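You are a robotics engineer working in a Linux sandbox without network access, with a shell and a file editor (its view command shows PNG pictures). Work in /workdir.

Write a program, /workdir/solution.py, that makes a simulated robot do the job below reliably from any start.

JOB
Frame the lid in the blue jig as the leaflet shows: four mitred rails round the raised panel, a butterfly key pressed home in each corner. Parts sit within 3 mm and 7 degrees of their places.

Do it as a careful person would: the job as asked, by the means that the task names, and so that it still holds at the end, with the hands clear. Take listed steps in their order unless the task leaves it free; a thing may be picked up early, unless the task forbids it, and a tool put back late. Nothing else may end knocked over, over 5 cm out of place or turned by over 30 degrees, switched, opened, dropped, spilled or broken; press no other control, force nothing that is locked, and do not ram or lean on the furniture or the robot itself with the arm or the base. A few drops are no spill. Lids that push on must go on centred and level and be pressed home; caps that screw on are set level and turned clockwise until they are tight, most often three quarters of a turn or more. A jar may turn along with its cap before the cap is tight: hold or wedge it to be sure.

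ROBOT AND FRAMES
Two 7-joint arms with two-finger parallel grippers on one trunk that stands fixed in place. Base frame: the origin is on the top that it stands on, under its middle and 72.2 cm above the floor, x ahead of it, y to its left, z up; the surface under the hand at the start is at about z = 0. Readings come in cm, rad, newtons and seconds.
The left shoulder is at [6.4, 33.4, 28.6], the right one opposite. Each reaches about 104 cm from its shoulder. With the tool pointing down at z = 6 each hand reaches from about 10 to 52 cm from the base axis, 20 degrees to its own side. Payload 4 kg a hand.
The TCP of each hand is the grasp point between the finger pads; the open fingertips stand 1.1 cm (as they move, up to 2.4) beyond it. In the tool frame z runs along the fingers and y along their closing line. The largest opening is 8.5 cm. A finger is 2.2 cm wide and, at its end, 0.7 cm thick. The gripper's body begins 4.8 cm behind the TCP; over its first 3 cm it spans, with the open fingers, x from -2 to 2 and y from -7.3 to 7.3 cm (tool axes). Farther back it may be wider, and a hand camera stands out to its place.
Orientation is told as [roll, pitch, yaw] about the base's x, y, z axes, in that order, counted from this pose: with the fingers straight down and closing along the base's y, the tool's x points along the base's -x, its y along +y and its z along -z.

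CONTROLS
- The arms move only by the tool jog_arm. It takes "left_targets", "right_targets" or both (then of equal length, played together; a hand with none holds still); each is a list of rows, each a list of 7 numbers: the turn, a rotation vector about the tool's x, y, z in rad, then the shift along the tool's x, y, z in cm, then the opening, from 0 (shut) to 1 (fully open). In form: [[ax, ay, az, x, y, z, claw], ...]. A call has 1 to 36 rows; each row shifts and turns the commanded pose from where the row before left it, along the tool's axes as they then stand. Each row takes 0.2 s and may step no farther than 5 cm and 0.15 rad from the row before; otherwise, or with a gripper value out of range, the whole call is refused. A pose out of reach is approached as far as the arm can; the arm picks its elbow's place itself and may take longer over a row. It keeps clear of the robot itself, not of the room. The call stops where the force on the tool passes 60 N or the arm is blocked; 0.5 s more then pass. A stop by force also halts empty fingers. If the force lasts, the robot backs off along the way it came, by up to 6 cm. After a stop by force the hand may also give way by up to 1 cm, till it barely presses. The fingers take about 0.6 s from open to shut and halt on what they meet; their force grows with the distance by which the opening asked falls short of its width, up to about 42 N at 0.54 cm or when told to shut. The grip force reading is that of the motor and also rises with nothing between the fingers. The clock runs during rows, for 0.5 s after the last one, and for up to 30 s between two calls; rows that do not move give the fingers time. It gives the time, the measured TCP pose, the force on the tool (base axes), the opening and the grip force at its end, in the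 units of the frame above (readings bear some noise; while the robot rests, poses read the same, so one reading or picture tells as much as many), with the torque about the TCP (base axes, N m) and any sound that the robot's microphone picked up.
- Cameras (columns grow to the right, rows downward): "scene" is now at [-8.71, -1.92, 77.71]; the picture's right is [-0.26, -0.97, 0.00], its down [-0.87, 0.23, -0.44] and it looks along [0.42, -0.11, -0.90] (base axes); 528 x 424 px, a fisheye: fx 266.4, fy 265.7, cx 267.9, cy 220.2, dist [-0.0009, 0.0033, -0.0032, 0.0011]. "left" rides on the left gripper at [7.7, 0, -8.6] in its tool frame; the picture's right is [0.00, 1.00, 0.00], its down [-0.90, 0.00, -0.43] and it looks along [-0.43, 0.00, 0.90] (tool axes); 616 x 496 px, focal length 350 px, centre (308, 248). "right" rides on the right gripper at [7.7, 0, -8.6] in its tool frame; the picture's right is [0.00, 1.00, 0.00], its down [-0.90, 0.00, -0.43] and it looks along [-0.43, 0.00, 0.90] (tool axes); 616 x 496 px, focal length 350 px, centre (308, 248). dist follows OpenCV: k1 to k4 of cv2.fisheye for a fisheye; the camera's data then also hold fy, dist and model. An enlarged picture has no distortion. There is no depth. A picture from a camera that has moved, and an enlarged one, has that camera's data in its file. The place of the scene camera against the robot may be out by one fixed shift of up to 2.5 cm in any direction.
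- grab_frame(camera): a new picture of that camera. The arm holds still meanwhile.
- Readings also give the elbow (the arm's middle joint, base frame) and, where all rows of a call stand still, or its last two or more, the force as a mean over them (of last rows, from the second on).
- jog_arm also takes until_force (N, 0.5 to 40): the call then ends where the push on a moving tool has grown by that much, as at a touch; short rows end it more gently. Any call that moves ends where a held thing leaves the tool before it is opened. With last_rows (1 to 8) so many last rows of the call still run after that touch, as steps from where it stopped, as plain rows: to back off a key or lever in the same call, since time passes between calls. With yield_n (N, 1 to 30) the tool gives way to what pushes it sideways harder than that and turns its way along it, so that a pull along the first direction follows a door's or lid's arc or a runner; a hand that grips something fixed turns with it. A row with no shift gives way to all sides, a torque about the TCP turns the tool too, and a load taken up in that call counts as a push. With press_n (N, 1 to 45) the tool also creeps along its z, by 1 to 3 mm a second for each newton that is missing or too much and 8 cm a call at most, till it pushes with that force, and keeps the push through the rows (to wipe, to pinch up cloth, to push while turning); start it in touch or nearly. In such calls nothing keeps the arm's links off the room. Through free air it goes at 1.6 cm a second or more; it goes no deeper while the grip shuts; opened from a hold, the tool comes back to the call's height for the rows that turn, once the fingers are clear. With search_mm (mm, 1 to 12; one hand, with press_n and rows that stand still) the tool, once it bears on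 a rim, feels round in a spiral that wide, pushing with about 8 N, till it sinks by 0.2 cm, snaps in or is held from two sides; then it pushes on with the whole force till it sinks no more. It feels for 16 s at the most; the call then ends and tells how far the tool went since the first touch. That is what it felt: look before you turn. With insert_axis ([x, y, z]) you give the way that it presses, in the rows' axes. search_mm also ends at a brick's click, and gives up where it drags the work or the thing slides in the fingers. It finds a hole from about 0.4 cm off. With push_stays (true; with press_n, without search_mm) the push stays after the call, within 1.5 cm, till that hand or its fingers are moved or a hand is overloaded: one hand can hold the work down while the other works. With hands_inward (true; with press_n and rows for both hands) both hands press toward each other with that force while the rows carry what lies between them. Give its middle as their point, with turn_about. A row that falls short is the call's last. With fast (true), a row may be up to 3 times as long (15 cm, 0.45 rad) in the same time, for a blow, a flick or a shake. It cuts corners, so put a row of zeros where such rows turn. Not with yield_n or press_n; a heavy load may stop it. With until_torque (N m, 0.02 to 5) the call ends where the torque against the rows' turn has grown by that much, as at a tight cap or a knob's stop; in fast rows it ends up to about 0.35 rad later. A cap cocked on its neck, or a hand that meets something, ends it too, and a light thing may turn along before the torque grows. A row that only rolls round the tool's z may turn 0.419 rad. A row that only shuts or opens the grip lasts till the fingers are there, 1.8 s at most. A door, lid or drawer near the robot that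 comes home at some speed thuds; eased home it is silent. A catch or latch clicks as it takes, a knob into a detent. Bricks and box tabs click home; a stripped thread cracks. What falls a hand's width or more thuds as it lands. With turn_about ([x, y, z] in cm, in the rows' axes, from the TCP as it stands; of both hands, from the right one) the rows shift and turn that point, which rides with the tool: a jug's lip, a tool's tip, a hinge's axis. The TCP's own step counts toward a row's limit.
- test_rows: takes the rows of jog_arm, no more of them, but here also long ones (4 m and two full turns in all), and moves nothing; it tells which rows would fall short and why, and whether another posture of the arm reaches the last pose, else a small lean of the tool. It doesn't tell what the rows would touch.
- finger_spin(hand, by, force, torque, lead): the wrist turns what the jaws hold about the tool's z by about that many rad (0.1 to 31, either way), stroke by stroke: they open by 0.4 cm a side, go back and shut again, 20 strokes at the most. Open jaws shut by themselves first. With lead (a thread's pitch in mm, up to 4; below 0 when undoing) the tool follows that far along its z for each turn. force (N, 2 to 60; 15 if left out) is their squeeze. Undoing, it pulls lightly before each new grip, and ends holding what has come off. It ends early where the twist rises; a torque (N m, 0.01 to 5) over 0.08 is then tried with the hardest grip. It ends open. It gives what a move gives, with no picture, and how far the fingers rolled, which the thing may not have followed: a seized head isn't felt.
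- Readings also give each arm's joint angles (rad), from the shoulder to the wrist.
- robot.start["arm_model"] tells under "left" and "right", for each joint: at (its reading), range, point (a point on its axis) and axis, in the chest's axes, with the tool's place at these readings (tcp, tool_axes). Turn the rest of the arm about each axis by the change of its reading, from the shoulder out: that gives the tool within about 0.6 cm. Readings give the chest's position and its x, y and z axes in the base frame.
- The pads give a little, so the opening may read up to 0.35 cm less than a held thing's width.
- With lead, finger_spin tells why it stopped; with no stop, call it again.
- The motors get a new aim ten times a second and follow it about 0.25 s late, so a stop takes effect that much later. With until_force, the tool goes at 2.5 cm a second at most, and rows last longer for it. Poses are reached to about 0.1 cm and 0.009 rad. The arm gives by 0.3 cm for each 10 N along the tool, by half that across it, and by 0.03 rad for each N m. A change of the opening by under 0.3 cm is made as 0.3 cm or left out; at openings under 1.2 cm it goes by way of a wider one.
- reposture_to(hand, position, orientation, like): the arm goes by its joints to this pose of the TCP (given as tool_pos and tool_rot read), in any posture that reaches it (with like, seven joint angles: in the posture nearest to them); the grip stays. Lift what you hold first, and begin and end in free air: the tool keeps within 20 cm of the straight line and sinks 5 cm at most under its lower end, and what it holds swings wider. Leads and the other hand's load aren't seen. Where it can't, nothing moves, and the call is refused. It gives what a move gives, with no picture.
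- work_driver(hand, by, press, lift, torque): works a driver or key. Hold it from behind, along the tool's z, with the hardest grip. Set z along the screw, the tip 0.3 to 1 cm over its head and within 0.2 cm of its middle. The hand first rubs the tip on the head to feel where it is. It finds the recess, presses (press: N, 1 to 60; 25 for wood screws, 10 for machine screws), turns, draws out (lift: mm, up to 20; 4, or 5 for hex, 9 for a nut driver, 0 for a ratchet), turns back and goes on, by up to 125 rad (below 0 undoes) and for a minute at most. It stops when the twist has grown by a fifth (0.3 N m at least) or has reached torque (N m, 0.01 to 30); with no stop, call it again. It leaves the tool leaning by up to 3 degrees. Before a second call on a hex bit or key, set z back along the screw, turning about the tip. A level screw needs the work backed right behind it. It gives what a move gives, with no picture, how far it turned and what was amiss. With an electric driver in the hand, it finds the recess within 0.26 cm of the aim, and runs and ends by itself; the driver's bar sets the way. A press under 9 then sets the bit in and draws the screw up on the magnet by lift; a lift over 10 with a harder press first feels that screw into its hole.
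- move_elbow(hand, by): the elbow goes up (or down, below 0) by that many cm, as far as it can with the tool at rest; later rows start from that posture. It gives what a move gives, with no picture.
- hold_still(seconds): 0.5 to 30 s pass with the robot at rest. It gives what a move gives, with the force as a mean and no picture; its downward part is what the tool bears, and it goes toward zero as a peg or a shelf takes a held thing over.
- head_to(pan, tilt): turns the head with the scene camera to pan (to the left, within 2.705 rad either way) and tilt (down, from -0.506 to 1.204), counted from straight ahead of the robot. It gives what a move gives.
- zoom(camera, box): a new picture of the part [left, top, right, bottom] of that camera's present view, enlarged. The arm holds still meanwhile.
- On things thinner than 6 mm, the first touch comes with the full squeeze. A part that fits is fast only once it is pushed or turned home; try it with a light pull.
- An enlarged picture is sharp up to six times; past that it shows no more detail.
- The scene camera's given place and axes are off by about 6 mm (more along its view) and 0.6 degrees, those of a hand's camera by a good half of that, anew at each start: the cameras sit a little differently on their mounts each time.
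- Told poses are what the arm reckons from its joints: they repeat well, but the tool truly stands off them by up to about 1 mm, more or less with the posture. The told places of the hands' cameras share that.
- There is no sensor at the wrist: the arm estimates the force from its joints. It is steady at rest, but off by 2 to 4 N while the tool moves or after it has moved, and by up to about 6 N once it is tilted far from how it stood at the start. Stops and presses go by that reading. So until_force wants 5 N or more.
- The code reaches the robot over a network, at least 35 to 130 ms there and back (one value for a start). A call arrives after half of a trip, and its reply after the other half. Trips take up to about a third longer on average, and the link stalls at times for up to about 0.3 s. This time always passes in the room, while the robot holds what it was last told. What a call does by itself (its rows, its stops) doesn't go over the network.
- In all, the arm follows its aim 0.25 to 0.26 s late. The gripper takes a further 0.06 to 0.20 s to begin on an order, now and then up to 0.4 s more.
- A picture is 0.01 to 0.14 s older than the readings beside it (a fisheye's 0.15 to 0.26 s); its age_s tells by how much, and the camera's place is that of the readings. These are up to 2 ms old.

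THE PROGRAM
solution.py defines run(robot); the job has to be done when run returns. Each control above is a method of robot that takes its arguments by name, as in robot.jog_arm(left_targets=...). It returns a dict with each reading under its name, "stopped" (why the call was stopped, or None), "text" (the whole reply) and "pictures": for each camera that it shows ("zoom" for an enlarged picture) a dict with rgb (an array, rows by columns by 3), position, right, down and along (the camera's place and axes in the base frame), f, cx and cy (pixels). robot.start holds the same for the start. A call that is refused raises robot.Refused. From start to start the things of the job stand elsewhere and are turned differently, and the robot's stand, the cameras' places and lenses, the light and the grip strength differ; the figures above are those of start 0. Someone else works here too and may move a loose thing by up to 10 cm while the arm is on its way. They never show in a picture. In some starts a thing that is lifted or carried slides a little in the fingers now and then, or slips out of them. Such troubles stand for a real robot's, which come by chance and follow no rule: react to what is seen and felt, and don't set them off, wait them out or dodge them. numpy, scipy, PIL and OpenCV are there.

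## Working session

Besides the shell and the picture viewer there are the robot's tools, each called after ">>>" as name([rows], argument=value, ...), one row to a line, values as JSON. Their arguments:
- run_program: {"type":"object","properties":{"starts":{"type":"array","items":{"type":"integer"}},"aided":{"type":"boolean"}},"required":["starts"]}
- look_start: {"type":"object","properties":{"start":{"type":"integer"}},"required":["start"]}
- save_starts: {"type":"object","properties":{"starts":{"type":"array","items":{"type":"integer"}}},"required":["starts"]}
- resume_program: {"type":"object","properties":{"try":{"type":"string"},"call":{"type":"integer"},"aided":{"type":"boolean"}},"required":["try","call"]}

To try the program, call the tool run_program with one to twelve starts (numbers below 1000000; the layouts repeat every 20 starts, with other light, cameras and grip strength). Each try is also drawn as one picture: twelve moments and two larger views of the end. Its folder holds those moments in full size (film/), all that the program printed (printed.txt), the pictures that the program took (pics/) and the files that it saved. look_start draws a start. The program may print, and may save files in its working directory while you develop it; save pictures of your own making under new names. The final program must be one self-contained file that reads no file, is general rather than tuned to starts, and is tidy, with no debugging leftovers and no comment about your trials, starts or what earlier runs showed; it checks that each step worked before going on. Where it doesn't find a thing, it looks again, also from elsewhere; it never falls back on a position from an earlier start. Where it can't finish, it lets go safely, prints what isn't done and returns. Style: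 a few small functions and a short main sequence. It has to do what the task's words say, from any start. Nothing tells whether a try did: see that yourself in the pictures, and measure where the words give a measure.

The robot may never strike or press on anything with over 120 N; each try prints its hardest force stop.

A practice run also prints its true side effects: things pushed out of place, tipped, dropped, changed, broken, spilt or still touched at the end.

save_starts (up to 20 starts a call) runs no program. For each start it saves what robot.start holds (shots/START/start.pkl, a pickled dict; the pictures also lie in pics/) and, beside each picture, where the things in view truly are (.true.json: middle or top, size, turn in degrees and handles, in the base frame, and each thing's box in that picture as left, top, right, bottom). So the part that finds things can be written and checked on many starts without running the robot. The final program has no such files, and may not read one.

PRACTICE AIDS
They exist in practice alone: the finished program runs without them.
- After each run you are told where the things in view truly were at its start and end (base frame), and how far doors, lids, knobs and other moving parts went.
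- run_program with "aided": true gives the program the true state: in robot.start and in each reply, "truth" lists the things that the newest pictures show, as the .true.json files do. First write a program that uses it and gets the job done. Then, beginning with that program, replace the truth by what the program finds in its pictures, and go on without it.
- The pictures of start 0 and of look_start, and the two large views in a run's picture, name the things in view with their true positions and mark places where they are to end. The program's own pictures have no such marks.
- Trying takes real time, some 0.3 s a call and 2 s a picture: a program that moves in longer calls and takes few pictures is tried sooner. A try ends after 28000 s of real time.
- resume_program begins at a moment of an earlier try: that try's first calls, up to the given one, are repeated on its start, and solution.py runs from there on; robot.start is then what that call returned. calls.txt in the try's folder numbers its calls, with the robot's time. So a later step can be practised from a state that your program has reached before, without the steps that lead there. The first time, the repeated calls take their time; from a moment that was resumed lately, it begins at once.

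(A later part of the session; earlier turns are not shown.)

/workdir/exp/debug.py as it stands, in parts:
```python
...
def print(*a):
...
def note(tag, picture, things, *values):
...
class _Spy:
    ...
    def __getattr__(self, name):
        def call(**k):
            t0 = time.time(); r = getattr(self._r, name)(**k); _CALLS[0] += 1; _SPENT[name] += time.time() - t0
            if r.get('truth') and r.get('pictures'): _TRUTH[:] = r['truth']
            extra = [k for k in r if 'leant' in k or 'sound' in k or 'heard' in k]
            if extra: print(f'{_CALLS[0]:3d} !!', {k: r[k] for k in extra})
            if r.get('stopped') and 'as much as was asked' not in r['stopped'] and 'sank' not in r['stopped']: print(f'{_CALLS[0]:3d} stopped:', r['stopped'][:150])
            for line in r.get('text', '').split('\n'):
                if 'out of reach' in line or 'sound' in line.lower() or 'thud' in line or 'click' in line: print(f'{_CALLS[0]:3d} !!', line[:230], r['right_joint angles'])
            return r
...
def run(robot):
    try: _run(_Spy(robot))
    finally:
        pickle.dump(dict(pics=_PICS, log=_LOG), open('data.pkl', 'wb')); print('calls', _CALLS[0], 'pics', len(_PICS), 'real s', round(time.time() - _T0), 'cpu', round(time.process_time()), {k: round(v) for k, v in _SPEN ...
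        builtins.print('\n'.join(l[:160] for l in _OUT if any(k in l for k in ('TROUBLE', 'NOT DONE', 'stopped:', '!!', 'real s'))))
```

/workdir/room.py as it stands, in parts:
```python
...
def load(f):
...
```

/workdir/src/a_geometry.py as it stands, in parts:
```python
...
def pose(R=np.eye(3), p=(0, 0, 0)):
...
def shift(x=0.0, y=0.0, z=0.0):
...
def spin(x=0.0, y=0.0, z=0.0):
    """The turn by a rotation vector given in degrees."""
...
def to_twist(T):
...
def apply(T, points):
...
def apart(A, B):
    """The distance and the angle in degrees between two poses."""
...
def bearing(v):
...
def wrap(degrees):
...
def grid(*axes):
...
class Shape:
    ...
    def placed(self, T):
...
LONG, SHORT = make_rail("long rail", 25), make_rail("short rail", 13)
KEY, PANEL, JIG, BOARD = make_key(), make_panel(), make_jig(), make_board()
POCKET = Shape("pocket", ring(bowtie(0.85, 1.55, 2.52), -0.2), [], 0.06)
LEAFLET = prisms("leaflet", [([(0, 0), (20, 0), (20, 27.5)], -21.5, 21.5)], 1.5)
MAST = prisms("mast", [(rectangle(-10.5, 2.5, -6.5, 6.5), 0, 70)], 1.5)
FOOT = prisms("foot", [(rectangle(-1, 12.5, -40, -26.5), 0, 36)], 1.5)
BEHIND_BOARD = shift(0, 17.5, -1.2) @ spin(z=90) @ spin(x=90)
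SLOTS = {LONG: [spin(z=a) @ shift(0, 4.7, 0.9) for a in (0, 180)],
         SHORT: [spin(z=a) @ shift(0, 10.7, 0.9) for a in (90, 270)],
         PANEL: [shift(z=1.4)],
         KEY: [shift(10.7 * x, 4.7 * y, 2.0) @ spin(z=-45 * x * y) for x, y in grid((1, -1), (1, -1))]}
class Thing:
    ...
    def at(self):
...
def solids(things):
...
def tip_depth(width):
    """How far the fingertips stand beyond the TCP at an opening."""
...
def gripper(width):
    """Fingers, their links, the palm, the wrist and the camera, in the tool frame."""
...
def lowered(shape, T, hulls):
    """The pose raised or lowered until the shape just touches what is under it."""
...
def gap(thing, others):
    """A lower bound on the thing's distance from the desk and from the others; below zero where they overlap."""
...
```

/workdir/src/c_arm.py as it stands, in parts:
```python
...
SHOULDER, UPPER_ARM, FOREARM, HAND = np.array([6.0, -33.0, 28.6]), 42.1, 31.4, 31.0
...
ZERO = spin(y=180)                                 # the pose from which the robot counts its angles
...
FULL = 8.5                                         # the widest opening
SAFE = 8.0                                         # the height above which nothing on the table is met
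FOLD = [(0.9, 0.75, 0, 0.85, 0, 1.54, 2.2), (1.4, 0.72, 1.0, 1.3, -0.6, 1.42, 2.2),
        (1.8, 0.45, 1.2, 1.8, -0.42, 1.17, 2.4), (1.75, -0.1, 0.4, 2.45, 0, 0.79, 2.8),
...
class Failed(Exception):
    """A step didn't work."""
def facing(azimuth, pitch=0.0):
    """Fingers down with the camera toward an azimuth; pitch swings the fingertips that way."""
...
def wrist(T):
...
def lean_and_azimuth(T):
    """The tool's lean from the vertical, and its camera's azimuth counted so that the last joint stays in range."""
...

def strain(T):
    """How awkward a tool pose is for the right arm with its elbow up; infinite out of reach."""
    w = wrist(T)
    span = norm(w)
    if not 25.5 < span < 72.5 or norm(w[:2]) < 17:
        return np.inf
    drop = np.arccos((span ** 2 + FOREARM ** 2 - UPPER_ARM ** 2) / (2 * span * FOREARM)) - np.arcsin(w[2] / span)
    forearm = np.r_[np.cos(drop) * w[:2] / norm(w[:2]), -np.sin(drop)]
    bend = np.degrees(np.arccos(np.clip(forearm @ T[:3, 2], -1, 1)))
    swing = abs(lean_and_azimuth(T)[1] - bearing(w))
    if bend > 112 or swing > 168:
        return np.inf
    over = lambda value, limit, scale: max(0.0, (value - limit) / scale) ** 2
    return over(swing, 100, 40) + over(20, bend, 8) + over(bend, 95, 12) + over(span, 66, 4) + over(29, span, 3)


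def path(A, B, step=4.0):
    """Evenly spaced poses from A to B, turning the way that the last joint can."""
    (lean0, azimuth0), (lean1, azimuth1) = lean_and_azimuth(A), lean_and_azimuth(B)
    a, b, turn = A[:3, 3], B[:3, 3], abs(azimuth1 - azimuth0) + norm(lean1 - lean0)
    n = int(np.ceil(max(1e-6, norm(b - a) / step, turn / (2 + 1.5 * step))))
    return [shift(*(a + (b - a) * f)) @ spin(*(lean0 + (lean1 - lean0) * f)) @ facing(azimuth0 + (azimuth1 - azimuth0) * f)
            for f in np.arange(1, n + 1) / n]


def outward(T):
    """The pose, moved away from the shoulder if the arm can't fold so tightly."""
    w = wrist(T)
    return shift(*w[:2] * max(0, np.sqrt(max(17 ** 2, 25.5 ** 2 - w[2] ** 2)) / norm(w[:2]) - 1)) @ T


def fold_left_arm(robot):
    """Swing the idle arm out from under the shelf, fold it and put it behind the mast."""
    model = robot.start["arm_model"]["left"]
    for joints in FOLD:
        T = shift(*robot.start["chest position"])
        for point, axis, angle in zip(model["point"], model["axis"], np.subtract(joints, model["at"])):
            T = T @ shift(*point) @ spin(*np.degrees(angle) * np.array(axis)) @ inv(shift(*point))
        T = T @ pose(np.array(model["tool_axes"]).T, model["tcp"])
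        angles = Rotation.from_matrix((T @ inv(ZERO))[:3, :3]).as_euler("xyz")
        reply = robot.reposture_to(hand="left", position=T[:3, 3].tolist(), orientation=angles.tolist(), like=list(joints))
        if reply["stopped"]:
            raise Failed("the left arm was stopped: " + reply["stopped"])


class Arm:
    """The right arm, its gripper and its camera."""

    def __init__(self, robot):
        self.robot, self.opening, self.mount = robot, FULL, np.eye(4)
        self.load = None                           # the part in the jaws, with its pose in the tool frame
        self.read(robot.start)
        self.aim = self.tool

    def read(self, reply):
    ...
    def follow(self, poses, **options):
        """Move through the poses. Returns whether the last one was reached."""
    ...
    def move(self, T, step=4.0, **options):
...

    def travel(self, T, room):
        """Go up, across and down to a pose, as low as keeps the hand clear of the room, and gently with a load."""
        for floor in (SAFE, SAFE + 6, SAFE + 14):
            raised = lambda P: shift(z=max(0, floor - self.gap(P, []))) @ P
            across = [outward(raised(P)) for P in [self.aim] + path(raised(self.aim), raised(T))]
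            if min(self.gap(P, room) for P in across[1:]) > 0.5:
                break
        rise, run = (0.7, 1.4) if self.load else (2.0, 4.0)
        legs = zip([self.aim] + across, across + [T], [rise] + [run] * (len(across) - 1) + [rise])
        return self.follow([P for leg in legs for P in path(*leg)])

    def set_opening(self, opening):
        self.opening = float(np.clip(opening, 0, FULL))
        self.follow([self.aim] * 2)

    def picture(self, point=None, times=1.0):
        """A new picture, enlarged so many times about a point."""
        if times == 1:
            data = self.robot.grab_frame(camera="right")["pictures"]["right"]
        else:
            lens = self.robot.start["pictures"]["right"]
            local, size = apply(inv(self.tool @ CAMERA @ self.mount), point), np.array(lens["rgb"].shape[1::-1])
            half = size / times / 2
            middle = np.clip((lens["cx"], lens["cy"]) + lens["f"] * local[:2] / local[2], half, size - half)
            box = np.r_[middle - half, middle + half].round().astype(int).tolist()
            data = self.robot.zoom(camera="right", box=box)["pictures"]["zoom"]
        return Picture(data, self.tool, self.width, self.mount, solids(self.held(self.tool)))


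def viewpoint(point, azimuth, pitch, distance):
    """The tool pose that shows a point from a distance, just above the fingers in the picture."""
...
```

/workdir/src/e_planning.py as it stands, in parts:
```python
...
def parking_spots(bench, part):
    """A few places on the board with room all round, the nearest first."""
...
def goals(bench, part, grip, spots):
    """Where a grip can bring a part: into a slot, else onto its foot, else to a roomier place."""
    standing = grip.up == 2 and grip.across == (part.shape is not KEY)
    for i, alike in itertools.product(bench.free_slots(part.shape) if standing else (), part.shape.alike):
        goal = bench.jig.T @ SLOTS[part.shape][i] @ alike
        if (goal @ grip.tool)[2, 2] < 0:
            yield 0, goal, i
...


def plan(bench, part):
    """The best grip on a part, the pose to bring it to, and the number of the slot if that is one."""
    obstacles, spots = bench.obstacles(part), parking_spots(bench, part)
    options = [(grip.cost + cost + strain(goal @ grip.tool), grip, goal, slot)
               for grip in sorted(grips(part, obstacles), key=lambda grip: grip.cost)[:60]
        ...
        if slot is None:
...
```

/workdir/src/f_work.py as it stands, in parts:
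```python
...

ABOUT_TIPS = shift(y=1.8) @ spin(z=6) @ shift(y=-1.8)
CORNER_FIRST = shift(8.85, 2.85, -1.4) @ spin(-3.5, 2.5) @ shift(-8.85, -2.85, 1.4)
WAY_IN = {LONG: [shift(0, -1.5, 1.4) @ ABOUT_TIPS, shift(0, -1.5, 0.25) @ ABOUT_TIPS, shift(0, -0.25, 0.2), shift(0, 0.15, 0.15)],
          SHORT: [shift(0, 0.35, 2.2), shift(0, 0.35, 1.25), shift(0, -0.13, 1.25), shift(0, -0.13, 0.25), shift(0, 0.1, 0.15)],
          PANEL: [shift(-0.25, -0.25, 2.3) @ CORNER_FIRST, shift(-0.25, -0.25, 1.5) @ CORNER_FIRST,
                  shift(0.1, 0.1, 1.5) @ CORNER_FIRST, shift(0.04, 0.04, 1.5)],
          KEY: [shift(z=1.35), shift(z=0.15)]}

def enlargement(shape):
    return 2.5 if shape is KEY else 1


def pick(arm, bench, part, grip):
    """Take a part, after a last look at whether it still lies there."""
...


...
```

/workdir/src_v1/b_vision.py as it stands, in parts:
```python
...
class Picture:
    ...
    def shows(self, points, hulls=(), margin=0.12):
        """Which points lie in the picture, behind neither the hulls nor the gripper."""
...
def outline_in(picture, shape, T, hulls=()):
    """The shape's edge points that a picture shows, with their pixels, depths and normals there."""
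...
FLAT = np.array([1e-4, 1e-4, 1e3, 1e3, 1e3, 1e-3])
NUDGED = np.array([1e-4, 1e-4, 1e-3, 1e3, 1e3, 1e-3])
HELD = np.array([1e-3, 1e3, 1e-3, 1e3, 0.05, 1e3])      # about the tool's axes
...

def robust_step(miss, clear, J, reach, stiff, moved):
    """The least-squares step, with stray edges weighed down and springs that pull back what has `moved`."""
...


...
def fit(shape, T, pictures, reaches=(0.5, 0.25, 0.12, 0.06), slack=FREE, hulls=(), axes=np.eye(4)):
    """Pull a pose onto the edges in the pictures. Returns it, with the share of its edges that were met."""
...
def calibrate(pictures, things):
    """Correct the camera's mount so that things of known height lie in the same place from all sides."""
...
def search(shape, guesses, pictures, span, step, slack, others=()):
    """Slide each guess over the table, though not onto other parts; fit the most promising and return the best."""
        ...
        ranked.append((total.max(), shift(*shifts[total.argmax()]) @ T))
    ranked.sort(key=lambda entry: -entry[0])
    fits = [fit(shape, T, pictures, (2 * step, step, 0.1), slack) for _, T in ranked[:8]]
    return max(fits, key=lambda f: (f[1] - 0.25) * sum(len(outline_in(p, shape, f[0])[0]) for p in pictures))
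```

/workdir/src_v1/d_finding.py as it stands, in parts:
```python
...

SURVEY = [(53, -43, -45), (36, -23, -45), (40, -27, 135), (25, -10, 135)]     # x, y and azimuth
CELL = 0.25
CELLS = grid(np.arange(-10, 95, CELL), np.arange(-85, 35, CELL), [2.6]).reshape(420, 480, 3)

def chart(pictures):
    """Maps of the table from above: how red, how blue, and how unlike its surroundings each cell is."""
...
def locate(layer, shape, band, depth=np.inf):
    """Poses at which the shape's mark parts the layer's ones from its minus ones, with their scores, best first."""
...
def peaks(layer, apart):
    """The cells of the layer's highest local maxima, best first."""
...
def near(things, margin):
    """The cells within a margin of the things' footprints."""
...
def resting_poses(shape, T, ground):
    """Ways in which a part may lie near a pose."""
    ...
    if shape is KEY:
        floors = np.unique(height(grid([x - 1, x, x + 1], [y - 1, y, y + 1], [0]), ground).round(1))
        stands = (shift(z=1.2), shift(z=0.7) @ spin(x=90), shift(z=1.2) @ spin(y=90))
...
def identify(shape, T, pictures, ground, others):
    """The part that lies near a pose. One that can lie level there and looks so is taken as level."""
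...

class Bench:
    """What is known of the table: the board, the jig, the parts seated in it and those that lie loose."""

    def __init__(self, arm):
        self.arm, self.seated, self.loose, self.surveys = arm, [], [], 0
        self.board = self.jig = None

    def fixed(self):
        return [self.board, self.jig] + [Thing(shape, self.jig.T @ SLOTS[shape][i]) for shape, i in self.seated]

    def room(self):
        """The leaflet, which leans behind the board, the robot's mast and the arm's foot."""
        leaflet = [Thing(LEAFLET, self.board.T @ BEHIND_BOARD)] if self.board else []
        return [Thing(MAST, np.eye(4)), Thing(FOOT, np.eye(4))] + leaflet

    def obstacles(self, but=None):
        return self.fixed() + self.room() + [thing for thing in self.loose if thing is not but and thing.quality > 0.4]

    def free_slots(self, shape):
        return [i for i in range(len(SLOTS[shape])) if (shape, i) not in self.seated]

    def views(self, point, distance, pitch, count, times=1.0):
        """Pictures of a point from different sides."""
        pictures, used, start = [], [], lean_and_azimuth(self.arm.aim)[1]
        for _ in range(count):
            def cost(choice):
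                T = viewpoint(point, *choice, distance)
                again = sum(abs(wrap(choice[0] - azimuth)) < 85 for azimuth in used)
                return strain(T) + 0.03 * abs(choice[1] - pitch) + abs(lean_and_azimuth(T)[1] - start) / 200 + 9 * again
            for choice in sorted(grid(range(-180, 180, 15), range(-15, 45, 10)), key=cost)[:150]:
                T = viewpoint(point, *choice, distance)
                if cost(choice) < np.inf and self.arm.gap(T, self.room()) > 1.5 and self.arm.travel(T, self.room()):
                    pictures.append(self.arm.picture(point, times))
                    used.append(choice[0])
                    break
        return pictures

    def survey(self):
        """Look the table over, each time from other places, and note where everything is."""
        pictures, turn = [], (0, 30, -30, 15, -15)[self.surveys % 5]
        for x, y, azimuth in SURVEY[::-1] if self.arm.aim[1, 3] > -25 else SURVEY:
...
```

View /workdir/view/a.png

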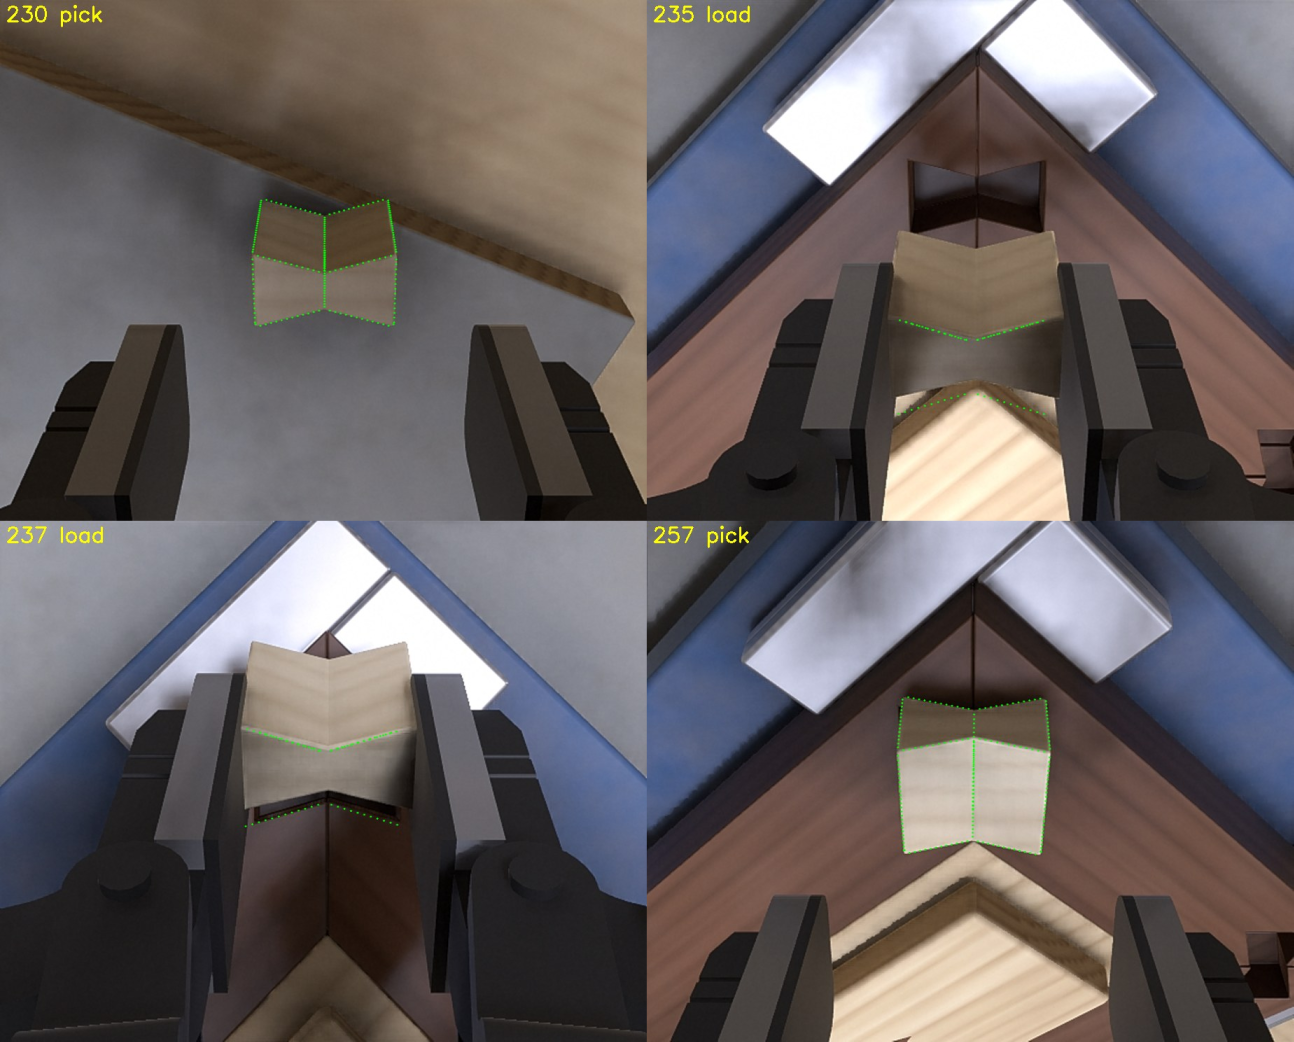

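```bash
cd /workdir && python - <<'EOF'
def sub(f, a, b):
    s = open(f).read(); assert s.count(a) == 1, (f, a, s.count(a)); open(f, 'w').write(s.replace(a, b))
def cut(f, a, b, new):
    s = open(f).read(); i = s.index(a); j = s.index(b, i) if b else len(s); open(f, 'w').write(s[:i] + new + s[j:])
A, B, C, D, E, F = 'src/a_geometry.py', 'src/b_vision.py', 'src/c_arm.py', 'src/d_finding.py', 'src/e_planning.py', 'src/f_work.py'

cut(B, 'HELD = ', 'def robust_step', '''HELD = np.array([1e-3, 1e3, 1e-3, 1e3, 0.05, 1e3])      # with y along the closing line
SLIDING = np.array([1e-3, 4e-3, 1e-3, 0.02, 0.05, 1e3])


''')
cut(B, '    ranked.sort(key', None, '''    ranked.sort(key=lambda entry: -entry[0])
    return best_fit(shape, [fit(shape, T, pictures, (2 * step, step, 0.1), slack) for _, T in ranked[:8]], pictures)


def best_fit(shape, fits, pictures):
    """The fit that explains the most edges."""
    return max(fits, key=lambda f: (f[1] - 0.25) * sum(len(outline_in(p, shape, f[0])[0]) for p in pictures))
''')

cut(C, 'def strain(', 'def path(', '''def arm_angles(T):
    """With the elbow up, in degrees: the upper arm's lean, and the wrist's bend in the arm's plane and in all."""
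    w = wrist(T)
    span, out = np.clip(norm(w), 12, 73), np.r_[w[:2] / norm(w[:2]), 0]
    rise = np.arctan2(w[2], norm(w[:2]))
    lean = np.pi / 2 - rise - np.arccos((span ** 2 + UPPER_ARM ** 2 - FOREARM ** 2) / (2 * span * UPPER_ARM))
    drop = np.arccos((span ** 2 + FOREARM ** 2 - UPPER_ARM ** 2) / (2 * span * FOREARM)) - rise
    forearm, under = np.cos(drop) * out - (0, 0, np.sin(drop)), -np.sin(drop) * out - (0, 0, np.cos(drop))
    return np.degrees([lean, np.arcsin(0.9999 * under @ T[:3, 2]), np.arccos(0.9999 * forearm @ T[:3, 2])])


def cramped(T):
    """Whether a pose folds the arm too tightly, or nearly lines up two of its joints."""
    return norm(wrist(T)) < 25.5 or norm(wrist(T)[:2]) < 17 or arm_angles(T)[:2].min() < 7


def strain(T):
    """How awkward a tool pose is for the right arm; infinite out of reach."""
    (lean, inward, bend), span = arm_angles(T), norm(wrist(T))
    swing = abs(lean_and_azimuth(T)[1] - bearing(wrist(T)))
    if cramped(T) or span > 72.5 or bend > 112 or swing > 168:
        return np.inf
    over = np.array([(swing - 100) / 40, (20 - inward) / 8, (15 - lean) / 8, (bend - 95) / 12, (span - 66) / 4, (29 - span) / 3])
    return (over.clip(0) ** 2).sum()


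''')
cut(C, 'def outward(', 'def fold_left_arm', '''def outward(T):
    """The pose, moved away from the shoulder if the arm is cramped there."""
    w = wrist(T)[:2]
    return next((P for P in (shift(*d * w / norm(w)) @ T for d in range(25)) if not cramped(P)), T)


def swing(robot, hand, T, joints):
    """Go to a pose by the joints, in the posture nearest to the given one."""
    angles = Rotation.from_matrix((T @ inv(ZERO))[:3, :3]).as_euler("xyz")
    reply = robot.reposture_to(hand=hand, position=T[:3, 3].tolist(), orientation=angles.tolist(), like=list(joints))
    if reply["stopped"]:
        raise Failed(f"the {hand} arm was stopped: {reply['stopped']}")
    return reply


''')
cut(C, '        T = T @ pose(np.array(model', 'class Arm', '''        swing(robot, "left", T @ pose(np.array(model["tool_axes"]).T, model["tcp"]), joints)


''')
cut(C, '    def travel(', '    def set_opening', '''    def travel(self, T, room, safe):
        """Go up, across at a safe height and down to a pose, clear of the room, and gently with a load."""
        if abs(self.reply["right_joint angles"][2]) > 0.7 and self.gap(self.aim, []) > safe - 1:
            self.read(self.robot.move_elbow(hand="right", by=30))
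        for floor in (safe, safe + 6, safe + 14):
            raised = lambda P: shift(z=max(0, floor - self.gap(P, []))) @ P
            across = [outward(raised(P)) for P in [self.aim] + path(raised(self.aim), raised(T))]
            if min(self.gap(P, room) for P in across[1:]) > 0.5:
                break
        rise, run = (0.8, 1.6) if self.load else (2.0, 4.0)
        legs = zip([self.aim] + across, across + [T], [rise] + [run] * (len(across) - 1) + [rise])
        return self.follow([P for leg in legs for P in path(*leg)])

    def swing_to(self, T):
        """Go to a high pose by the joints, which also brings the arm back to its plain posture."""
        if self.aim[2, 3] < 20:
            self.move(outward(shift(z=20 - self.aim[2, 3]) @ self.aim), 1 if self.load else 3)
        heading, azimuth = np.radians([bearing(wrist(T)), lean_and_azimuth(T)[1]])
        self.read(swing(self.robot, "right", T, [heading, 0.3, 0, 1.7, 0, 1.0, azimuth - heading]))
        self.aim = T

''')
sub(C, 'SAFE = 8.0                                         # the height above which nothing on the table is met\n', '')
sub(C, '''            lens = self.robot.start["pictures"]["right"]
            local''', '''            lens = self.robot.start["pictures"]["right"]
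            local''')

sub(D, 'SURVEY = [(53, -43, -45), (36, -23, -45), (40, -27, 135), (25, -10, 135)]', 'SURVEY = [(53, -43, -45), (36, -23, -45), (25, -10, 135), (40, -27, 135)]')
sub(D, 'grid([x - 1, x, x + 1], [y - 1, y, y + 1], [0])', 'grid(x + np.arange(-2, 3), y + np.arange(-2, 3), [0])')
cut(D, 'class Bench', None, '''class Bench:
    """What is known of the table: the board, the jig, the parts seated in it and those that lie loose."""

    def __init__(self, arm):
        self.arm, self.seated, self.loose, self.surveys = arm, [], [], 0
        self.board = self.jig = None
        self.tried = []                            # where parts have been looked at

    def place(self, shape, slot):
        return self.jig.T @ SLOTS[shape][slot]

    def free_slots(self, shape):
        return [i for i in range(len(SLOTS[shape])) if (shape, i) not in self.seated]

    def next_shape(self):
        return next(filter(self.free_slots, SLOTS), None)

    def fixed(self):
        return [self.board, self.jig] + [Thing(shape, self.place(shape, i)) for shape, i in self.seated]

    def room(self):
        """The leaflet, which leans behind the board, the robot's mast and the arm's foot."""
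        leaflet = [Thing(LEAFLET, self.board.T @ BEHIND_BOARD)] if self.board else []
        return [Thing(MAST, np.eye(4)), Thing(FOOT, np.eye(4))] + leaflet

    def sure(self, but=None):
        return [thing for thing in self.loose if thing is not but and thing.quality > SURE]

    def obstacles(self, but=None):
        return self.fixed() + self.room() + self.sure(but)

    def tries(self, part):
        return sum(norm(point[:2] - part.at[:2]) < 2 for point in self.tried)

    def travel(self, T):
        things = self.fixed() + self.sure() if self.jig else []
        top = max([4.1] + [apply(thing.T, thing.shape.points)[:, 2].max() for thing in things])
        return self.arm.travel(T, self.room(), top + (1.6 if self.arm.load else 3))

    def views(self, point, distance, pitch, count, times=1.0):
        """Pictures of a point from different sides."""
        pictures, used, start = [], [], lean_and_azimuth(self.arm.aim)[1]
        for _ in range(count):
            def cost(choice):
                T = viewpoint(point, *choice, distance)
                again = sum(abs(wrap(choice[0] - azimuth)) < 85 for azimuth in used)
                return strain(T) + 0.03 * abs(choice[1] - pitch) + abs(lean_and_azimuth(T)[1] - start) / 200 + 9 * again
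            choices = sorted(grid(range(-180, 180, 15), range(-25, 45, 10)), key=cost)[:150]
            poses = ((choice[0], viewpoint(point, *choice, distance)) for choice in choices if cost(choice) < np.inf)
            for azimuth, T in itertools.islice((entry for entry in poses if self.arm.gap(entry[1], self.room()) > 1.5), 4):
                if self.travel(T):
                    pictures.append(self.arm.picture(point, times))
                    used.append(azimuth)
                    break
        if not pictures:
            raise Failed("a place to look from wasn't reached")
        return pictures

    def survey(self):
        """Look the table over, each time from other places, and note where everything is."""
        pictures, turn = [], (0, 25, -25, 12, -12)[self.surveys % 5]
        self.surveys += 1
        for x, y, azimuth in SURVEY:
            self.arm.swing_to(shift(x, y, 28 + abs(turn) / 8) @ facing(azimuth + turn, 25))
            pictures.append(self.arm.picture())
        self.find_jig(pictures)
        if not self.arm.load:
            self.find_parts(pictures)
        note('loose', None, [], *[(t.shape.name[0], t.at.round(0), t.quality) for t in self.loose])

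    def find_jig(self, pictures):
        blue = chart(pictures)[1]
        board = self.board or Thing(BOARD, shift(z=1.2) @ locate((blue - 0.1) * 20, BOARD, 1.5, 2.5)[0][1])
        grey = np.nanmedian(blue[near([board], 0)])
        T = shift(z=3.2) @ locate((blue - grey - 0.06) * 20, JIG, 1.5, 2.4)[0][1]
        if self.jig and T[:3, 0] @ self.jig.T[:3, 0] < 0:
            T = T @ spin(z=180)
        guesses = [[T @ spin(z=yaw) for yaw in range(-12, 13, 2)]] + ([[self.jig.T]] if self.jig else [])
        jig = Thing(JIG, *max((search(JIG, g, pictures, 2.1, 0.3, FLAT) for g in guesses), key=lambda f: f[1]))
        if not self.board:
            pictures += self.views(jig.at, 30, 5, 3)
            self.arm.mount = calibrate(pictures, [jig])
        T, quality = fit(JIG, jig.T, pictures, (0.4, 0.2, 0.1), FLAT)
        note("jig", None, [], T[:3, 3], bearing(T[:3, 0]), quality, to_twist(self.arm.mount))
        if quality < 0.3:
            raise Failed("the jig wasn't found")
        board.T = fit(BOARD, board.T @ spin(z=180 * (board.T[0, 1] < 0)), pictures, (1.5, 0.7, 0.3, 0.15), FLAT)[0]
        self.board, self.jig = board, Thing(JIG, T)

    def find_parts(self, pictures):
        (red, _, odd), ground, self.loose = chart(pictures), solids(self.fixed()), []
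        away = near(self.room(), 0.5) | ~near([self.board], 16)
        for shape in filter(self.free_slots, (LONG, SHORT, PANEL)):
            taken = away | near(self.loose, 0.8) | near(self.fixed()[2:] if shape is not PANEL else [], 0.3)
            spots = locate(np.where(taken, -1, (red - 0.07) * 25), shape, 1.0)[:len(self.free_slots(shape))]
            self.loose += [Thing(shape, lowered(shape, T, ground), score) for score, T in spots if score > 0.45]
        odd = np.nan_to_num(odd).clip(0, 0.3) * ~(away | near([self.jig], 1.5) | near(self.loose, 1.8) | near(self.room(), 3))
        self.find_keys(pictures, odd)

    def find_keys(self, pictures, odd):
        """Try the key's outline where the table looks odd and, if keys are due and missing, all over the jig."""
        def strange():
            cell = CELLS[tuple(peaks(ndimage.gaussian_filter(odd, 0.7 / CELL), 1)[0])]
            odd[norm(CELLS - cell, axis=2) < 1.2] = 0
            return cell
        wanted, ground = len(self.free_slots(KEY)), solids(self.fixed())
        cells = (strange() for _ in range(wanted + 4))
        if self.next_shape() is KEY:
            tiles = apply(self.jig.T, grid(np.linspace(-14.5, 14.5, 8), np.linspace(-8.5, 8.5, 5), [1]))
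            cells = itertools.chain(cells, tiles, (strange() for _ in range(16)))
        for cell in cells:
            if sum(thing.shape is KEY and thing.quality > 0.55 for thing in self.loose) >= wanted:
                break
            seen = [p for p in pictures if p.shows(cell[None])[0]] or pictures
            others = [thing.at for thing in self.sure() + self.fixed()[2:] if thing.shape is KEY]
            key = Thing(KEY, *search(KEY, resting_poses(KEY, shift(*cell), ground), seen, 2.4, 0.12, FLAT, others))
            odd[near([key], 0.6)] = 0
            if key.quality > 0.33 and all(norm((key.at - point)[:2]) > 1.3 for point in others):
                self.loose = [thing for thing in self.loose if thing.shape is not KEY or norm(thing.at - key.at) > 1.3] + [key]

    def sits(self, shape, slot, pictures):
        """Whether pictures show a part in a slot."""
        place = self.place(shape, slot)
        others = solids([thing for thing in self.fixed()[1:] if norm(thing.at - place[:3, 3]) > 0.1])
        T, quality = fit(shape, place, pictures, (0.3, 0.2, 0.1), FLAT, [h + (0, 0, 0, 0.1) for h in others])
        distance, angle = apart(T, place)
        note("sits", None, [], shape.name, slot, quality, distance, angle)
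        return quality > 0.5 and distance < 0.25 and angle < (6 if shape is KEY else 2)

    def examine(self, part):
        """Measure a loose part from close by. Returns it, and the slot in which it already lies, if any."""
        shape, small = part.shape, part.shape is KEY
        self.loose.remove(part)
        self.tried.append(part.at)
        pictures = self.views(part.at, 24, -15 if small else 5, 2, 2.5 if small else 1.0)
        for slot in self.free_slots(shape):
            if norm((self.place(shape, slot)[:3, 3] - part.at)[:2]) < 2.5 and self.sits(shape, slot, pictures):
                return part, slot
        others = [thing.at for thing in self.sure() + self.fixed()[2:] if thing.shape is KEY and small]
        part = identify(shape, part.T, pictures, solids(self.fixed()), others)
        note("exam", pictures[-1], [part], shape.name, part.at, part.T[2, :3], part.quality, part)
        if part.quality < SURE:
            raise Failed(f"no {shape.name} is where one was seen")
        self.loose.append(part)
        return part, None

    def inspect(self):
        """Look at the frame from several sides, and take back as loose whatever isn't in its place."""
        pictures = self.views(self.jig.at + (0, 0, 2), 26, 5, 3)
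        self.jig.T = fit(JIG, self.jig.T, pictures, (0.6, 0.3, 0.15, 0.1), FLAT, solids(self.fixed()[2:]))[0]
        self.seated = [entry for entry in self.seated if self.sits(*entry, pictures)]
        note("end", pictures[-1], self.fixed()[2:])
''')
sub(D, 'CELL = 0.25\n', 'SURE = 0.45                                        # the share of a part\'s edges that must be met\nCELL = 0.25\n')

sub(E, '''    options = [(grip.cost + cost + strain(goal @ grip.tool), grip, goal, slot)''', '''    chance = np.random.default_rng(len(bench.tried))
    whim = 3 * max(0, bench.tries(part) - 1)       # try something else where it went wrong before
    options = [(grip.cost + cost + strain(goal @ grip.tool) + whim * chance.random(), grip, goal, slot)''')
sub(E, 'goal = bench.jig.T @ SLOTS[part.shape][i] @ alike', 'goal = bench.place(part.shape, i) @ alike')

cut(F, 'def pick(', None, '''def close_up(arm, thing):
    return arm.picture(thing.at, 2.5 if thing.shape is KEY else 1)


def pick(arm, bench, part, grip):
    """Take a part, after a last look at whether it still lies there, and note how it sits in the jaws."""
    shape = part.shape
    arm.set_opening(grip.opening)
    if not bench.travel(shift(z=3.5) @ part.T @ grip.tool):
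        raise Failed(f"the {shape.name} is out of reach")
    picture = close_up(arm, part)
    T, quality = fit(shape, part.T, [picture], (0.4, 0.2, 0.1), FLAT)
    note("pick", picture, [Thing(shape, T)], quality, apart(T, part.T))
    bench.loose.remove(part)
    if quality < 0.35:
        raise Failed(f"the {shape.name} has moved")
    arm.move(T @ grip.tool @ shift(z=-2.5))
    if not arm.move(T @ grip.tool, 0.5, until_force=10):
        raise Failed(f"the fingers met something beside the {shape.name}")
    arm.set_opening(0)
    note("grip", None, [], arm.width, grip.width, arm.reply["right_grasp_force"], np.array(arm.reply["right_joint angles"]))
    if abs(arm.width - grip.width) > 0.4:
        raise Failed(f"the {shape.name} wasn't gripped")
    held = inv(grip.tool)
    held[[0, 2], 3] = (inv(arm.tool) @ T)[[0, 2], 3]
    if shape is KEY:
        picture = close_up(arm, part)
        T, quality = fit(KEY, arm.tool @ held, [picture], (0.3, 0.15, 0.08), NUDGED)
        note("held", picture, [Thing(shape, T)], quality, to_twist(inv(arm.tool) @ T @ inv(held)))
        held = inv(arm.tool) @ T
    arm.load = Thing(shape, held)


def measure_load(arm, picture):
    """Find how the load sits in the jaws now: it may have slid down, and a long one may have tipped."""
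    shape, picture.cover, expected = arm.load.shape, [], arm.tool @ arm.load.T
    tips, axes = arm.tool @ shift(z=1.8), facing(bearing(arm.tool[:3, 1]) + 90)
    slack, tilts = (SLIDING, [0]) if shape is KEY else (HELD, [0, -6, 6, -14, 14, -24, 24])
    guesses = [shift(z=-drop) @ tips @ spin(y=tilt) @ inv(tips) @ expected for drop, tilt in grid([0, 0.4, 0.8], tilts)]
    T, quality = best_fit(shape, [fit(shape, G, [picture], (0.4, 0.2, 0.1), slack, axes=axes) for G in guesses], [picture])
    note("load", picture, [Thing(shape, T)], quality, to_twist(inv(arm.tool) @ T @ inv(arm.load.T)))
    if quality < 0.3:
        raise Failed(f"the {shape.name} can't be made out in the jaws")
    arm.load.T, picture.cover = inv(arm.tool) @ T, shape.placed(T)


def measure_place(bench, shape, slot, picture):
    """The pose of a slot as a picture shows it, or None if it isn't where it was."""
    if shape is KEY:
        place, quality = fit(POCKET, bench.place(shape, slot), [picture], (0.25, 0.12, 0.06), NUDGED)
        note("place", picture, [Thing(POCKET, place)], quality, to_twist(inv(bench.place(shape, slot)) @ place))
    else:
        T, quality = fit(JIG, bench.jig.T, [picture], (0.5, 0.25, 0.12), FLAT, solids(bench.fixed()[2:]))
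        place = T @ SLOTS[shape][slot]
        note("place", picture, [Thing(JIG, T)], quality, to_twist(inv(bench.place(shape, slot)) @ place))
    return place if quality > 0.4 else None


def check_load(arm):
    if arm.width < 0.8 or "left the tool" in (arm.reply["stopped"] or ""):
        raise Failed(f"the {arm.load.shape.name} slipped out")


def carry(arm, bench, T):
    """Bring the load to a pose, and look at it there."""
    arrived = bench.travel(T @ inv(arm.load.T))
    check_load(arm)
    if not arrived:
        raise Failed(f"the {arm.load.shape.name} didn't arrive")
    picture = close_up(arm, Thing(arm.load.shape, shift(z=-1.5) @ T))
    measure_load(arm, picture)
    return picture


def seat(arm, bench, goal, slot):
    """Line the load up over its slot, lead it in and let go. Returns the slot's pose."""
    shape, way = arm.load.shape, WAY_IN[arm.load.shape]
    arm.load.T = arm.load.T @ inv(goal) @ bench.place(shape, slot)
    for _ in range(2):
        place = measure_place(bench, shape, slot, carry(arm, bench, bench.place(shape, slot) @ shift(z=2.2) @ way[0]))
        if place is not None:
            break
        bench.survey()
    else:
        raise Failed(f"the place of the {shape.name} wasn't seen")
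    tool = lambda step: place @ step @ inv(arm.load.T)
    above = lambda: apply(arm.tool, arm.load.at)[2] - place[2, 3]
    arm.move(tool(way[0]), 0.5, until_force=10)
    check_load(arm)
    measure_load(arm, close_up(arm, arm.held(arm.tool)[0]))
    for step in way:
        done = arm.move(tool(step), 0.25, until_force=8)
        note("step", None, [], done, to_twist(inv(place) @ arm.tool @ arm.load.T), arm.force)
        check_load(arm)
    if not done and shape in (PANEL, KEY):
        arm.follow([arm.aim] * 3, press_n=12, search_mm=3)
        note("search", None, [], to_twist(inv(place) @ arm.tool @ arm.load.T), arm.force)
    arm.move(shift(z=-0.45 - above()) @ arm.aim, 0.15, until_force=6)
    fingers = gap(Thing(gripper(round(arm.width, 1)), arm.tool), bench.fixed())
    note("floor", None, [], to_twist(inv(place) @ arm.tool @ arm.load.T), arm.force, fingers)
    if above() > 0.35 and not (shape is PANEL and fingers < 0.2):
        raise Failed(f"the {shape.name} didn't go in")
    let_go(arm)
    return place


def press(arm, bench, shape, place):
    """Press a part home with the shut fingers. Returns whether its top stands where it should."""
    arm.set_opening(0)
    top = shift(*place[:3, 3]) @ shift(z=shape.half[2])
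    tools = [top @ facing(azimuth, pitch) @ shift(z=-tip_depth(0)) for azimuth, pitch in grid(range(0, 360, 30), (0, 10, 20))]
    T = min(tools, key=lambda T: strain(T) + 20 * (1 + T[2, 2]) + apart(T, arm.aim)[1] / 90)
    T = shift(z=top[2, 3] - gap(Thing(gripper(0), T), [])) @ T
    if bench.travel(shift(z=2) @ T) and not arm.move(shift(z=-0.7) @ T, 0.25, until_force=6):
        arm.follow([arm.aim] * 6, press_n=35 if shape is KEY else 15)
    proud, arm.aim = arm.tool[2, 3] - T[2, 3], arm.tool
    note("press", None, [], proud, arm.force)
    arm.move(shift(z=3) @ T)
    return abs(proud) < 0.25


def looks_seated(arm, bench, shape, slot):
    arm.set_opening(FULL)
    arm.move(shift(z=5) @ arm.aim)
    return bench.sits(shape, slot, [arm.picture()])


def let_go(arm):
    arm.set_opening(arm.width + 1.0)
    arm.load = None
    arm.move(arm.aim @ shift(z=-3), 1)


def park(arm, bench, goal):
    """Set the load down on the board."""
    carry(arm, bench, shift(z=2.5) @ goal)
    arm.move(shift(z=-0.5) @ goal @ inv(arm.load.T), 0.25, until_force=6)
    note("park", None, [], to_twist(inv(goal) @ arm.tool @ arm.load.T), arm.force)
    bench.loose += arm.held(arm.tool)
    let_go(arm)


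def make_safe(arm, bench):
    """After a trouble: set down what is still held, and get the fingers clear."""
    if arm.load and arm.width > 0.8:
        part = arm.held(arm.tool)[0]
        goal = shift(*parking_spots(bench, part)[0] - part.at) @ part.T
        bench.travel(shift(z=2) @ lowered(part.shape, goal, solids(bench.fixed())) @ inv(arm.load.T))
        arm.move(shift(z=-4) @ arm.aim, 0.25, until_force=6)
    let_go(arm)


def fit_one(arm, bench, shape):
    """Bring one part of a kind into the jig, or at least one step nearer to it."""
    parts = [thing for thing in bench.loose if thing.shape is shape]
    part, slot = bench.examine(max(parts, key=lambda thing: thing.quality - 0.15 * bench.tries(thing)))
    if slot is None:
        grip, goal, slot = plan(bench, part)
        note("plan", None, [], grip[2:], slot)
        pick(arm, bench, part, grip)
        if slot is None:
            return park(arm, bench, goal)
        place = seat(arm, bench, goal, slot)
    else:
        place = bench.place(shape, slot)
    if not (press(arm, bench, shape, place) if shape in (PANEL, KEY) else looks_seated(arm, bench, shape, slot)):
        bench.loose.append(Thing(shape, place))
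        raise Failed(f"the {shape.name} doesn't sit right")
    bench.seated.append((shape, slot))


def run(robot):
    fold_left_arm(robot)
    arm = Arm(robot)
    bench = Bench(arm)
    work(robot, arm, bench)


def work(robot, arm, bench):
    stale = True
    for _ in range(ROUNDS):
        try:
            arm.set_opening(FULL)
            shape = bench.next_shape()
            if shape is None:
                bench.inspect()
                if bench.next_shape() is None:
                    return
            elif stale or not any(thing.shape is shape for thing in bench.loose):
                bench.survey()
                stale = False
            else:
                fit_one(arm, bench, shape)
        except (Failed, robot.Refused) as trouble:
            print("TROUBLE:", trouble)
            stale = stale or "is where one was seen" not in str(trouble)
            make_safe(arm, bench)
    print("NOT DONE", [shape.name for shape in SLOTS for _ in bench.free_slots(shape)])
''')
sub(F, 'ABOUT_TIPS = ', 'ROUNDS = 40\nABOUT_TIPS = ')
cut(F, 'def enlargement', 'def close_up', '')
sub('exp/debug.py', "line[:230], r['right_joint angles'])", "line.replace('right hand out of reach, approached as far as the arm can', 'reach').replace(' (1 is at the shoulder)', '')[:130], r['right_joint angles'])")
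sub('exp/debug.py', """builtins.print('\\n'.join(l[:160] for l in _OUT if any(k in l for k in ('TROUBLE', 'NOT DONE', 'stopped:', '!!', 'real s'))))""", """builtins.print('\\n'.join([l[:110] for l in _OUT if any(k in l for k in ('TROUBLE', 'NOT DONE', 'real s'))][-14:]), 'reach:', sum('!!' in l for l in _OUT), 'surveys:', sum(' jig ' in l for l in _OUT))""")
EOF
./build.sh exp/debug.py; python -c "import solution"; python -m pyflakes solution.py 2>&1 | head
```

```text
python3.13: No module named pyflakes
```

>>> run_program(starts=[2,0,1], aided=true)

```text
start 2: the program ran to its end; ended at 524 s after 294 calls; force stops 0; side effects: none; picture: runs/018_start2/film.png
truly, at the start (base frame, cm): blue framing jig middle [40.7, -24.4, 2.7], turned -45.0 degrees; long mitred rail middle [26.3, -9.8, 2.1], turned 45.0 degrees; short mitred rail middle [11.9, -3.8, 2.1], turned 45.0 degrees; long mitred rail middle [21.2, -4.7, 2.1], turned 45.0 degrees; short mitred rail middle [29.6, 13.4, 2.1], turned -38.0 degrees; raised pine panel middle [54.4, -41.0, 2.6], turned 45.0 degrees; maple butterfly key middle [63.9, -56.7, 2.4], turned -111.0 degrees; maple butterfly key middle [51.4, -56.9, 1.2], turned -75.0 degrees; maple butterfly key middle [70.8, -45.3, 2.4], turned 54.0 degrees; maple butterfly key middle [66.5, -39.8, 2.4], turned -175.0 degrees; framed lid leaflet middle [62.7, -3.4, 13.3], turned -45.0 degrees; lid parts board middle [42.8, -22.3, 0.6], turned -45.0 degrees
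truly, at the end (base frame, cm): blue framing jig middle [40.7, -24.4, 2.7], turned -45.0 degrees; long mitred rail middle [44.0, -21.1, 4.1], turned 135.0 degrees; short mitred rail middle [48.3, -32.0, 4.1], turned 45.0 degrees; long mitred rail middle [37.3, -27.7, 4.1], turned -45.0 degrees; short mitred rail middle [33.1, -16.8, 4.1], turned -135.0 degrees; raised pine panel middle [40.7, -24.4, 4.6], turned -45.0 degrees; maple butterfly key middle [51.6, -28.6, 5.2], turned -89.0 degrees; maple butterfly key middle [29.8, -20.1, 5.2], turned 90.0 degrees; maple butterfly key middle [44.9, -35.3, 5.2], turned 0.0 degrees; lid parts board middle [42.8, -22.3, 0.6], turned -45.0 degrees; framed lid leaflet middle [62.7, -3.4, 13.3], turned -45.0 degrees
TROUBLE: the key slipped out
calls 294 pics 71 real s 805 cpu 32 {'reposture_to': 60, 'jog_arm': 620, 'grab_frame': 58, 'move_elbow': 2, 'z reach: 1 surveys: 2

start 0: the program ran to its end; ended at 749 s after 390 calls; force stops 0; side effects: none; picture: runs/018_start0/film.png
truly, at the start (base frame, cm): blue framing jig middle [37.4, -26.5, 2.7], turned -148.0 degrees; long mitred rail middle [27.2, -12.5, 2.1], turned -131.0 degrees; short mitred rail middle [8.3, -7.4, 2.1], turned 45.0 degrees; long mitred rail middle [17.7, -8.2, 2.1], turned 45.0 degrees; short mitred rail middle [27.2, 10.3, 1.8], turned -26.0 degrees; raised pine panel middle [50.9, -44.6, 2.6], turned 45.0 degrees; maple butterfly key middle [54.2, -49.0, 2.4], turned -2.0 degrees; maple butterfly key middle [44.4, -55.9, 1.2], turned -117.0 degrees; maple butterfly key middle [65.5, -58.5, 0.7], turned 11.0 degrees; maple butterfly key middle [69.0, -52.5, 2.4], turned 177.0 degrees; framed lid leaflet middle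 [58.7, -6.4, 13.3], turned -45.0 degrees; lid parts board middle [39.2, -25.8, 0.6], turned -45.0 degrees
truly, at the end (base frame, cm): blue framing jig middle [37.4, -26.5, 2.7], turned -148.0 degrees; long mitred rail middle [35.0, -22.6, 4.1], turned -148.0 degrees; short mitred rail middle [46.5, -20.8, 4.1], turned 122.0 degrees; long mitred rail middle [39.9, -30.5, 4.1], turned 32.0 degrees; short mitred rail middle [28.4, -32.3, 4.1], turned -58.0 degrees; raised pine panel middle [37.4, -26.5, 4.6], turned 32.0 degrees; maple butterfly key middle [25.9, -28.3, 5.2], turned 77.0 degrees; maple butterfly key middle [44.0, -16.9, 5.2], turned -12.0 degrees; maple butterfly key middle [30.9, -36.3, 5.2], turned -13.0 degrees; maple butterfly key middle [49.0, -24.8, 5.2], turned -103.0 degrees; lid parts board middle [39.2, -25.8, 0.6], turned -45.0 degrees; framed lid leaflet middle [58.7, -6.4, 13.3], turned -45.0 degrees
TROUBLE: the long rail has moved
TROUBLE: the key slipped out
TROUBLE: the key slipped out
TROUBLE: the key can't be gripped where it lies
calls 390 pics 102 real s 1154 cpu 106 {'reposture_to': 122, 'jog_arm': 793, 'grab_frame': 74, 'move_elbow': 5 reach: 4 surveys: 5

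start 1: the program ran to its end; ended at 1024 s after 428 calls; force stops 0; side effects: none; picture: runs/018_start1/film.png
truly, at the start (base frame, cm): blue framing jig middle [33.6, -31.5, 2.7], turned -45.0 degrees; long mitred rail middle [19.2, -16.8, 2.1], turned 45.0 degrees; short mitred rail middle [4.8, -10.9, 2.1], turned 45.0 degrees; long mitred rail middle [14.1, -11.7, 2.1], turned 45.0 degrees; short mitred rail middle [20.9, 3.5, 2.1], turned -143.0 degrees; raised pine panel middle [47.4, -48.1, 2.6], turned 45.0 degrees; maple butterfly key middle [44.6, -65.5, 0.7], turned -32.0 degrees; maple butterfly key middle [45.1, -61.0, 2.4], turned 121.0 degrees; maple butterfly key middle [59.4, -44.7, 2.4], turned 86.0 degrees; maple butterfly key middle [59.3, -51.7, 2.4], turned -157.0 degrees; framed lid leaflet middle [55.1, -9.9, 13.3], turned -45.0 degrees; lid parts board middle [35.7, -29.4, 0.6], turned -45.0 degrees
truly, at the end (base frame, cm): blue framing jig middle [33.6, -31.5, 2.7], turned -45.0 degrees; long mitred rail middle [36.9, -28.1, 4.1], turned 135.0 degrees; short mitred rail middle [3.3, -12.0, 2.1], turned 52.0 degrees; long mitred rail middle [30.2, -34.8, 4.1], turned -45.0 degrees; short mitred rail middle [41.2, -39.0, 4.1], turned 45.0 degrees; raised pine panel middle [47.4, -48.1, 2.6], turned 45.0 degrees; maple butterfly key middle [44.6, -65.5, 0.7], turned -32.0 degrees; maple butterfly key middle [45.1, -61.0, 2.4], turned 121.0 degrees; maple butterfly key middle [59.4, -44.7, 2.4], turned 86.0 degrees; maple butterfly key middle [59.3, -51.7, 2.4], turned -157.0 degrees; lid parts board middle [35.7, -29.4, 0.6], turned -45.0 degrees; framed lid leaflet middle [55.1, -9.9, 13.3], turned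 -45.0 degrees
TROUBLE: the short rail can't be gripped where it lies
TROUBLE: the short rail can't be gripped where it lies
TROUBLE: the short rail can't be gripped where it lies
TROUBLE: the short rail can't be gripped where it lies
TROUBLE: the short rail can't be gripped where it lies
TROUBLE: the short rail can't be gripped where it lies
TROUBLE: the short rail can't be gripped where it lies
TROUBLE: the short rail can't be gripped where it lies
TROUBLE: the short rail can't be gripped where it lies
TROUBLE: the short rail can't be gripped where it lies
TROUBLE: the short rail can't be gripped where it lies
TROUBLE: the short rail can't be gripped where it lies
NOT DONE ['short rail', 'panel', 'key', 'key', 'key', 'key']
calls 428 pics 135 real s 1362 cpu 127 {'reposture_to': 468, 'jog_arm': 574, 'grab_frame': 175, 'move_elbow':  reach: 11 surveys: 19
```

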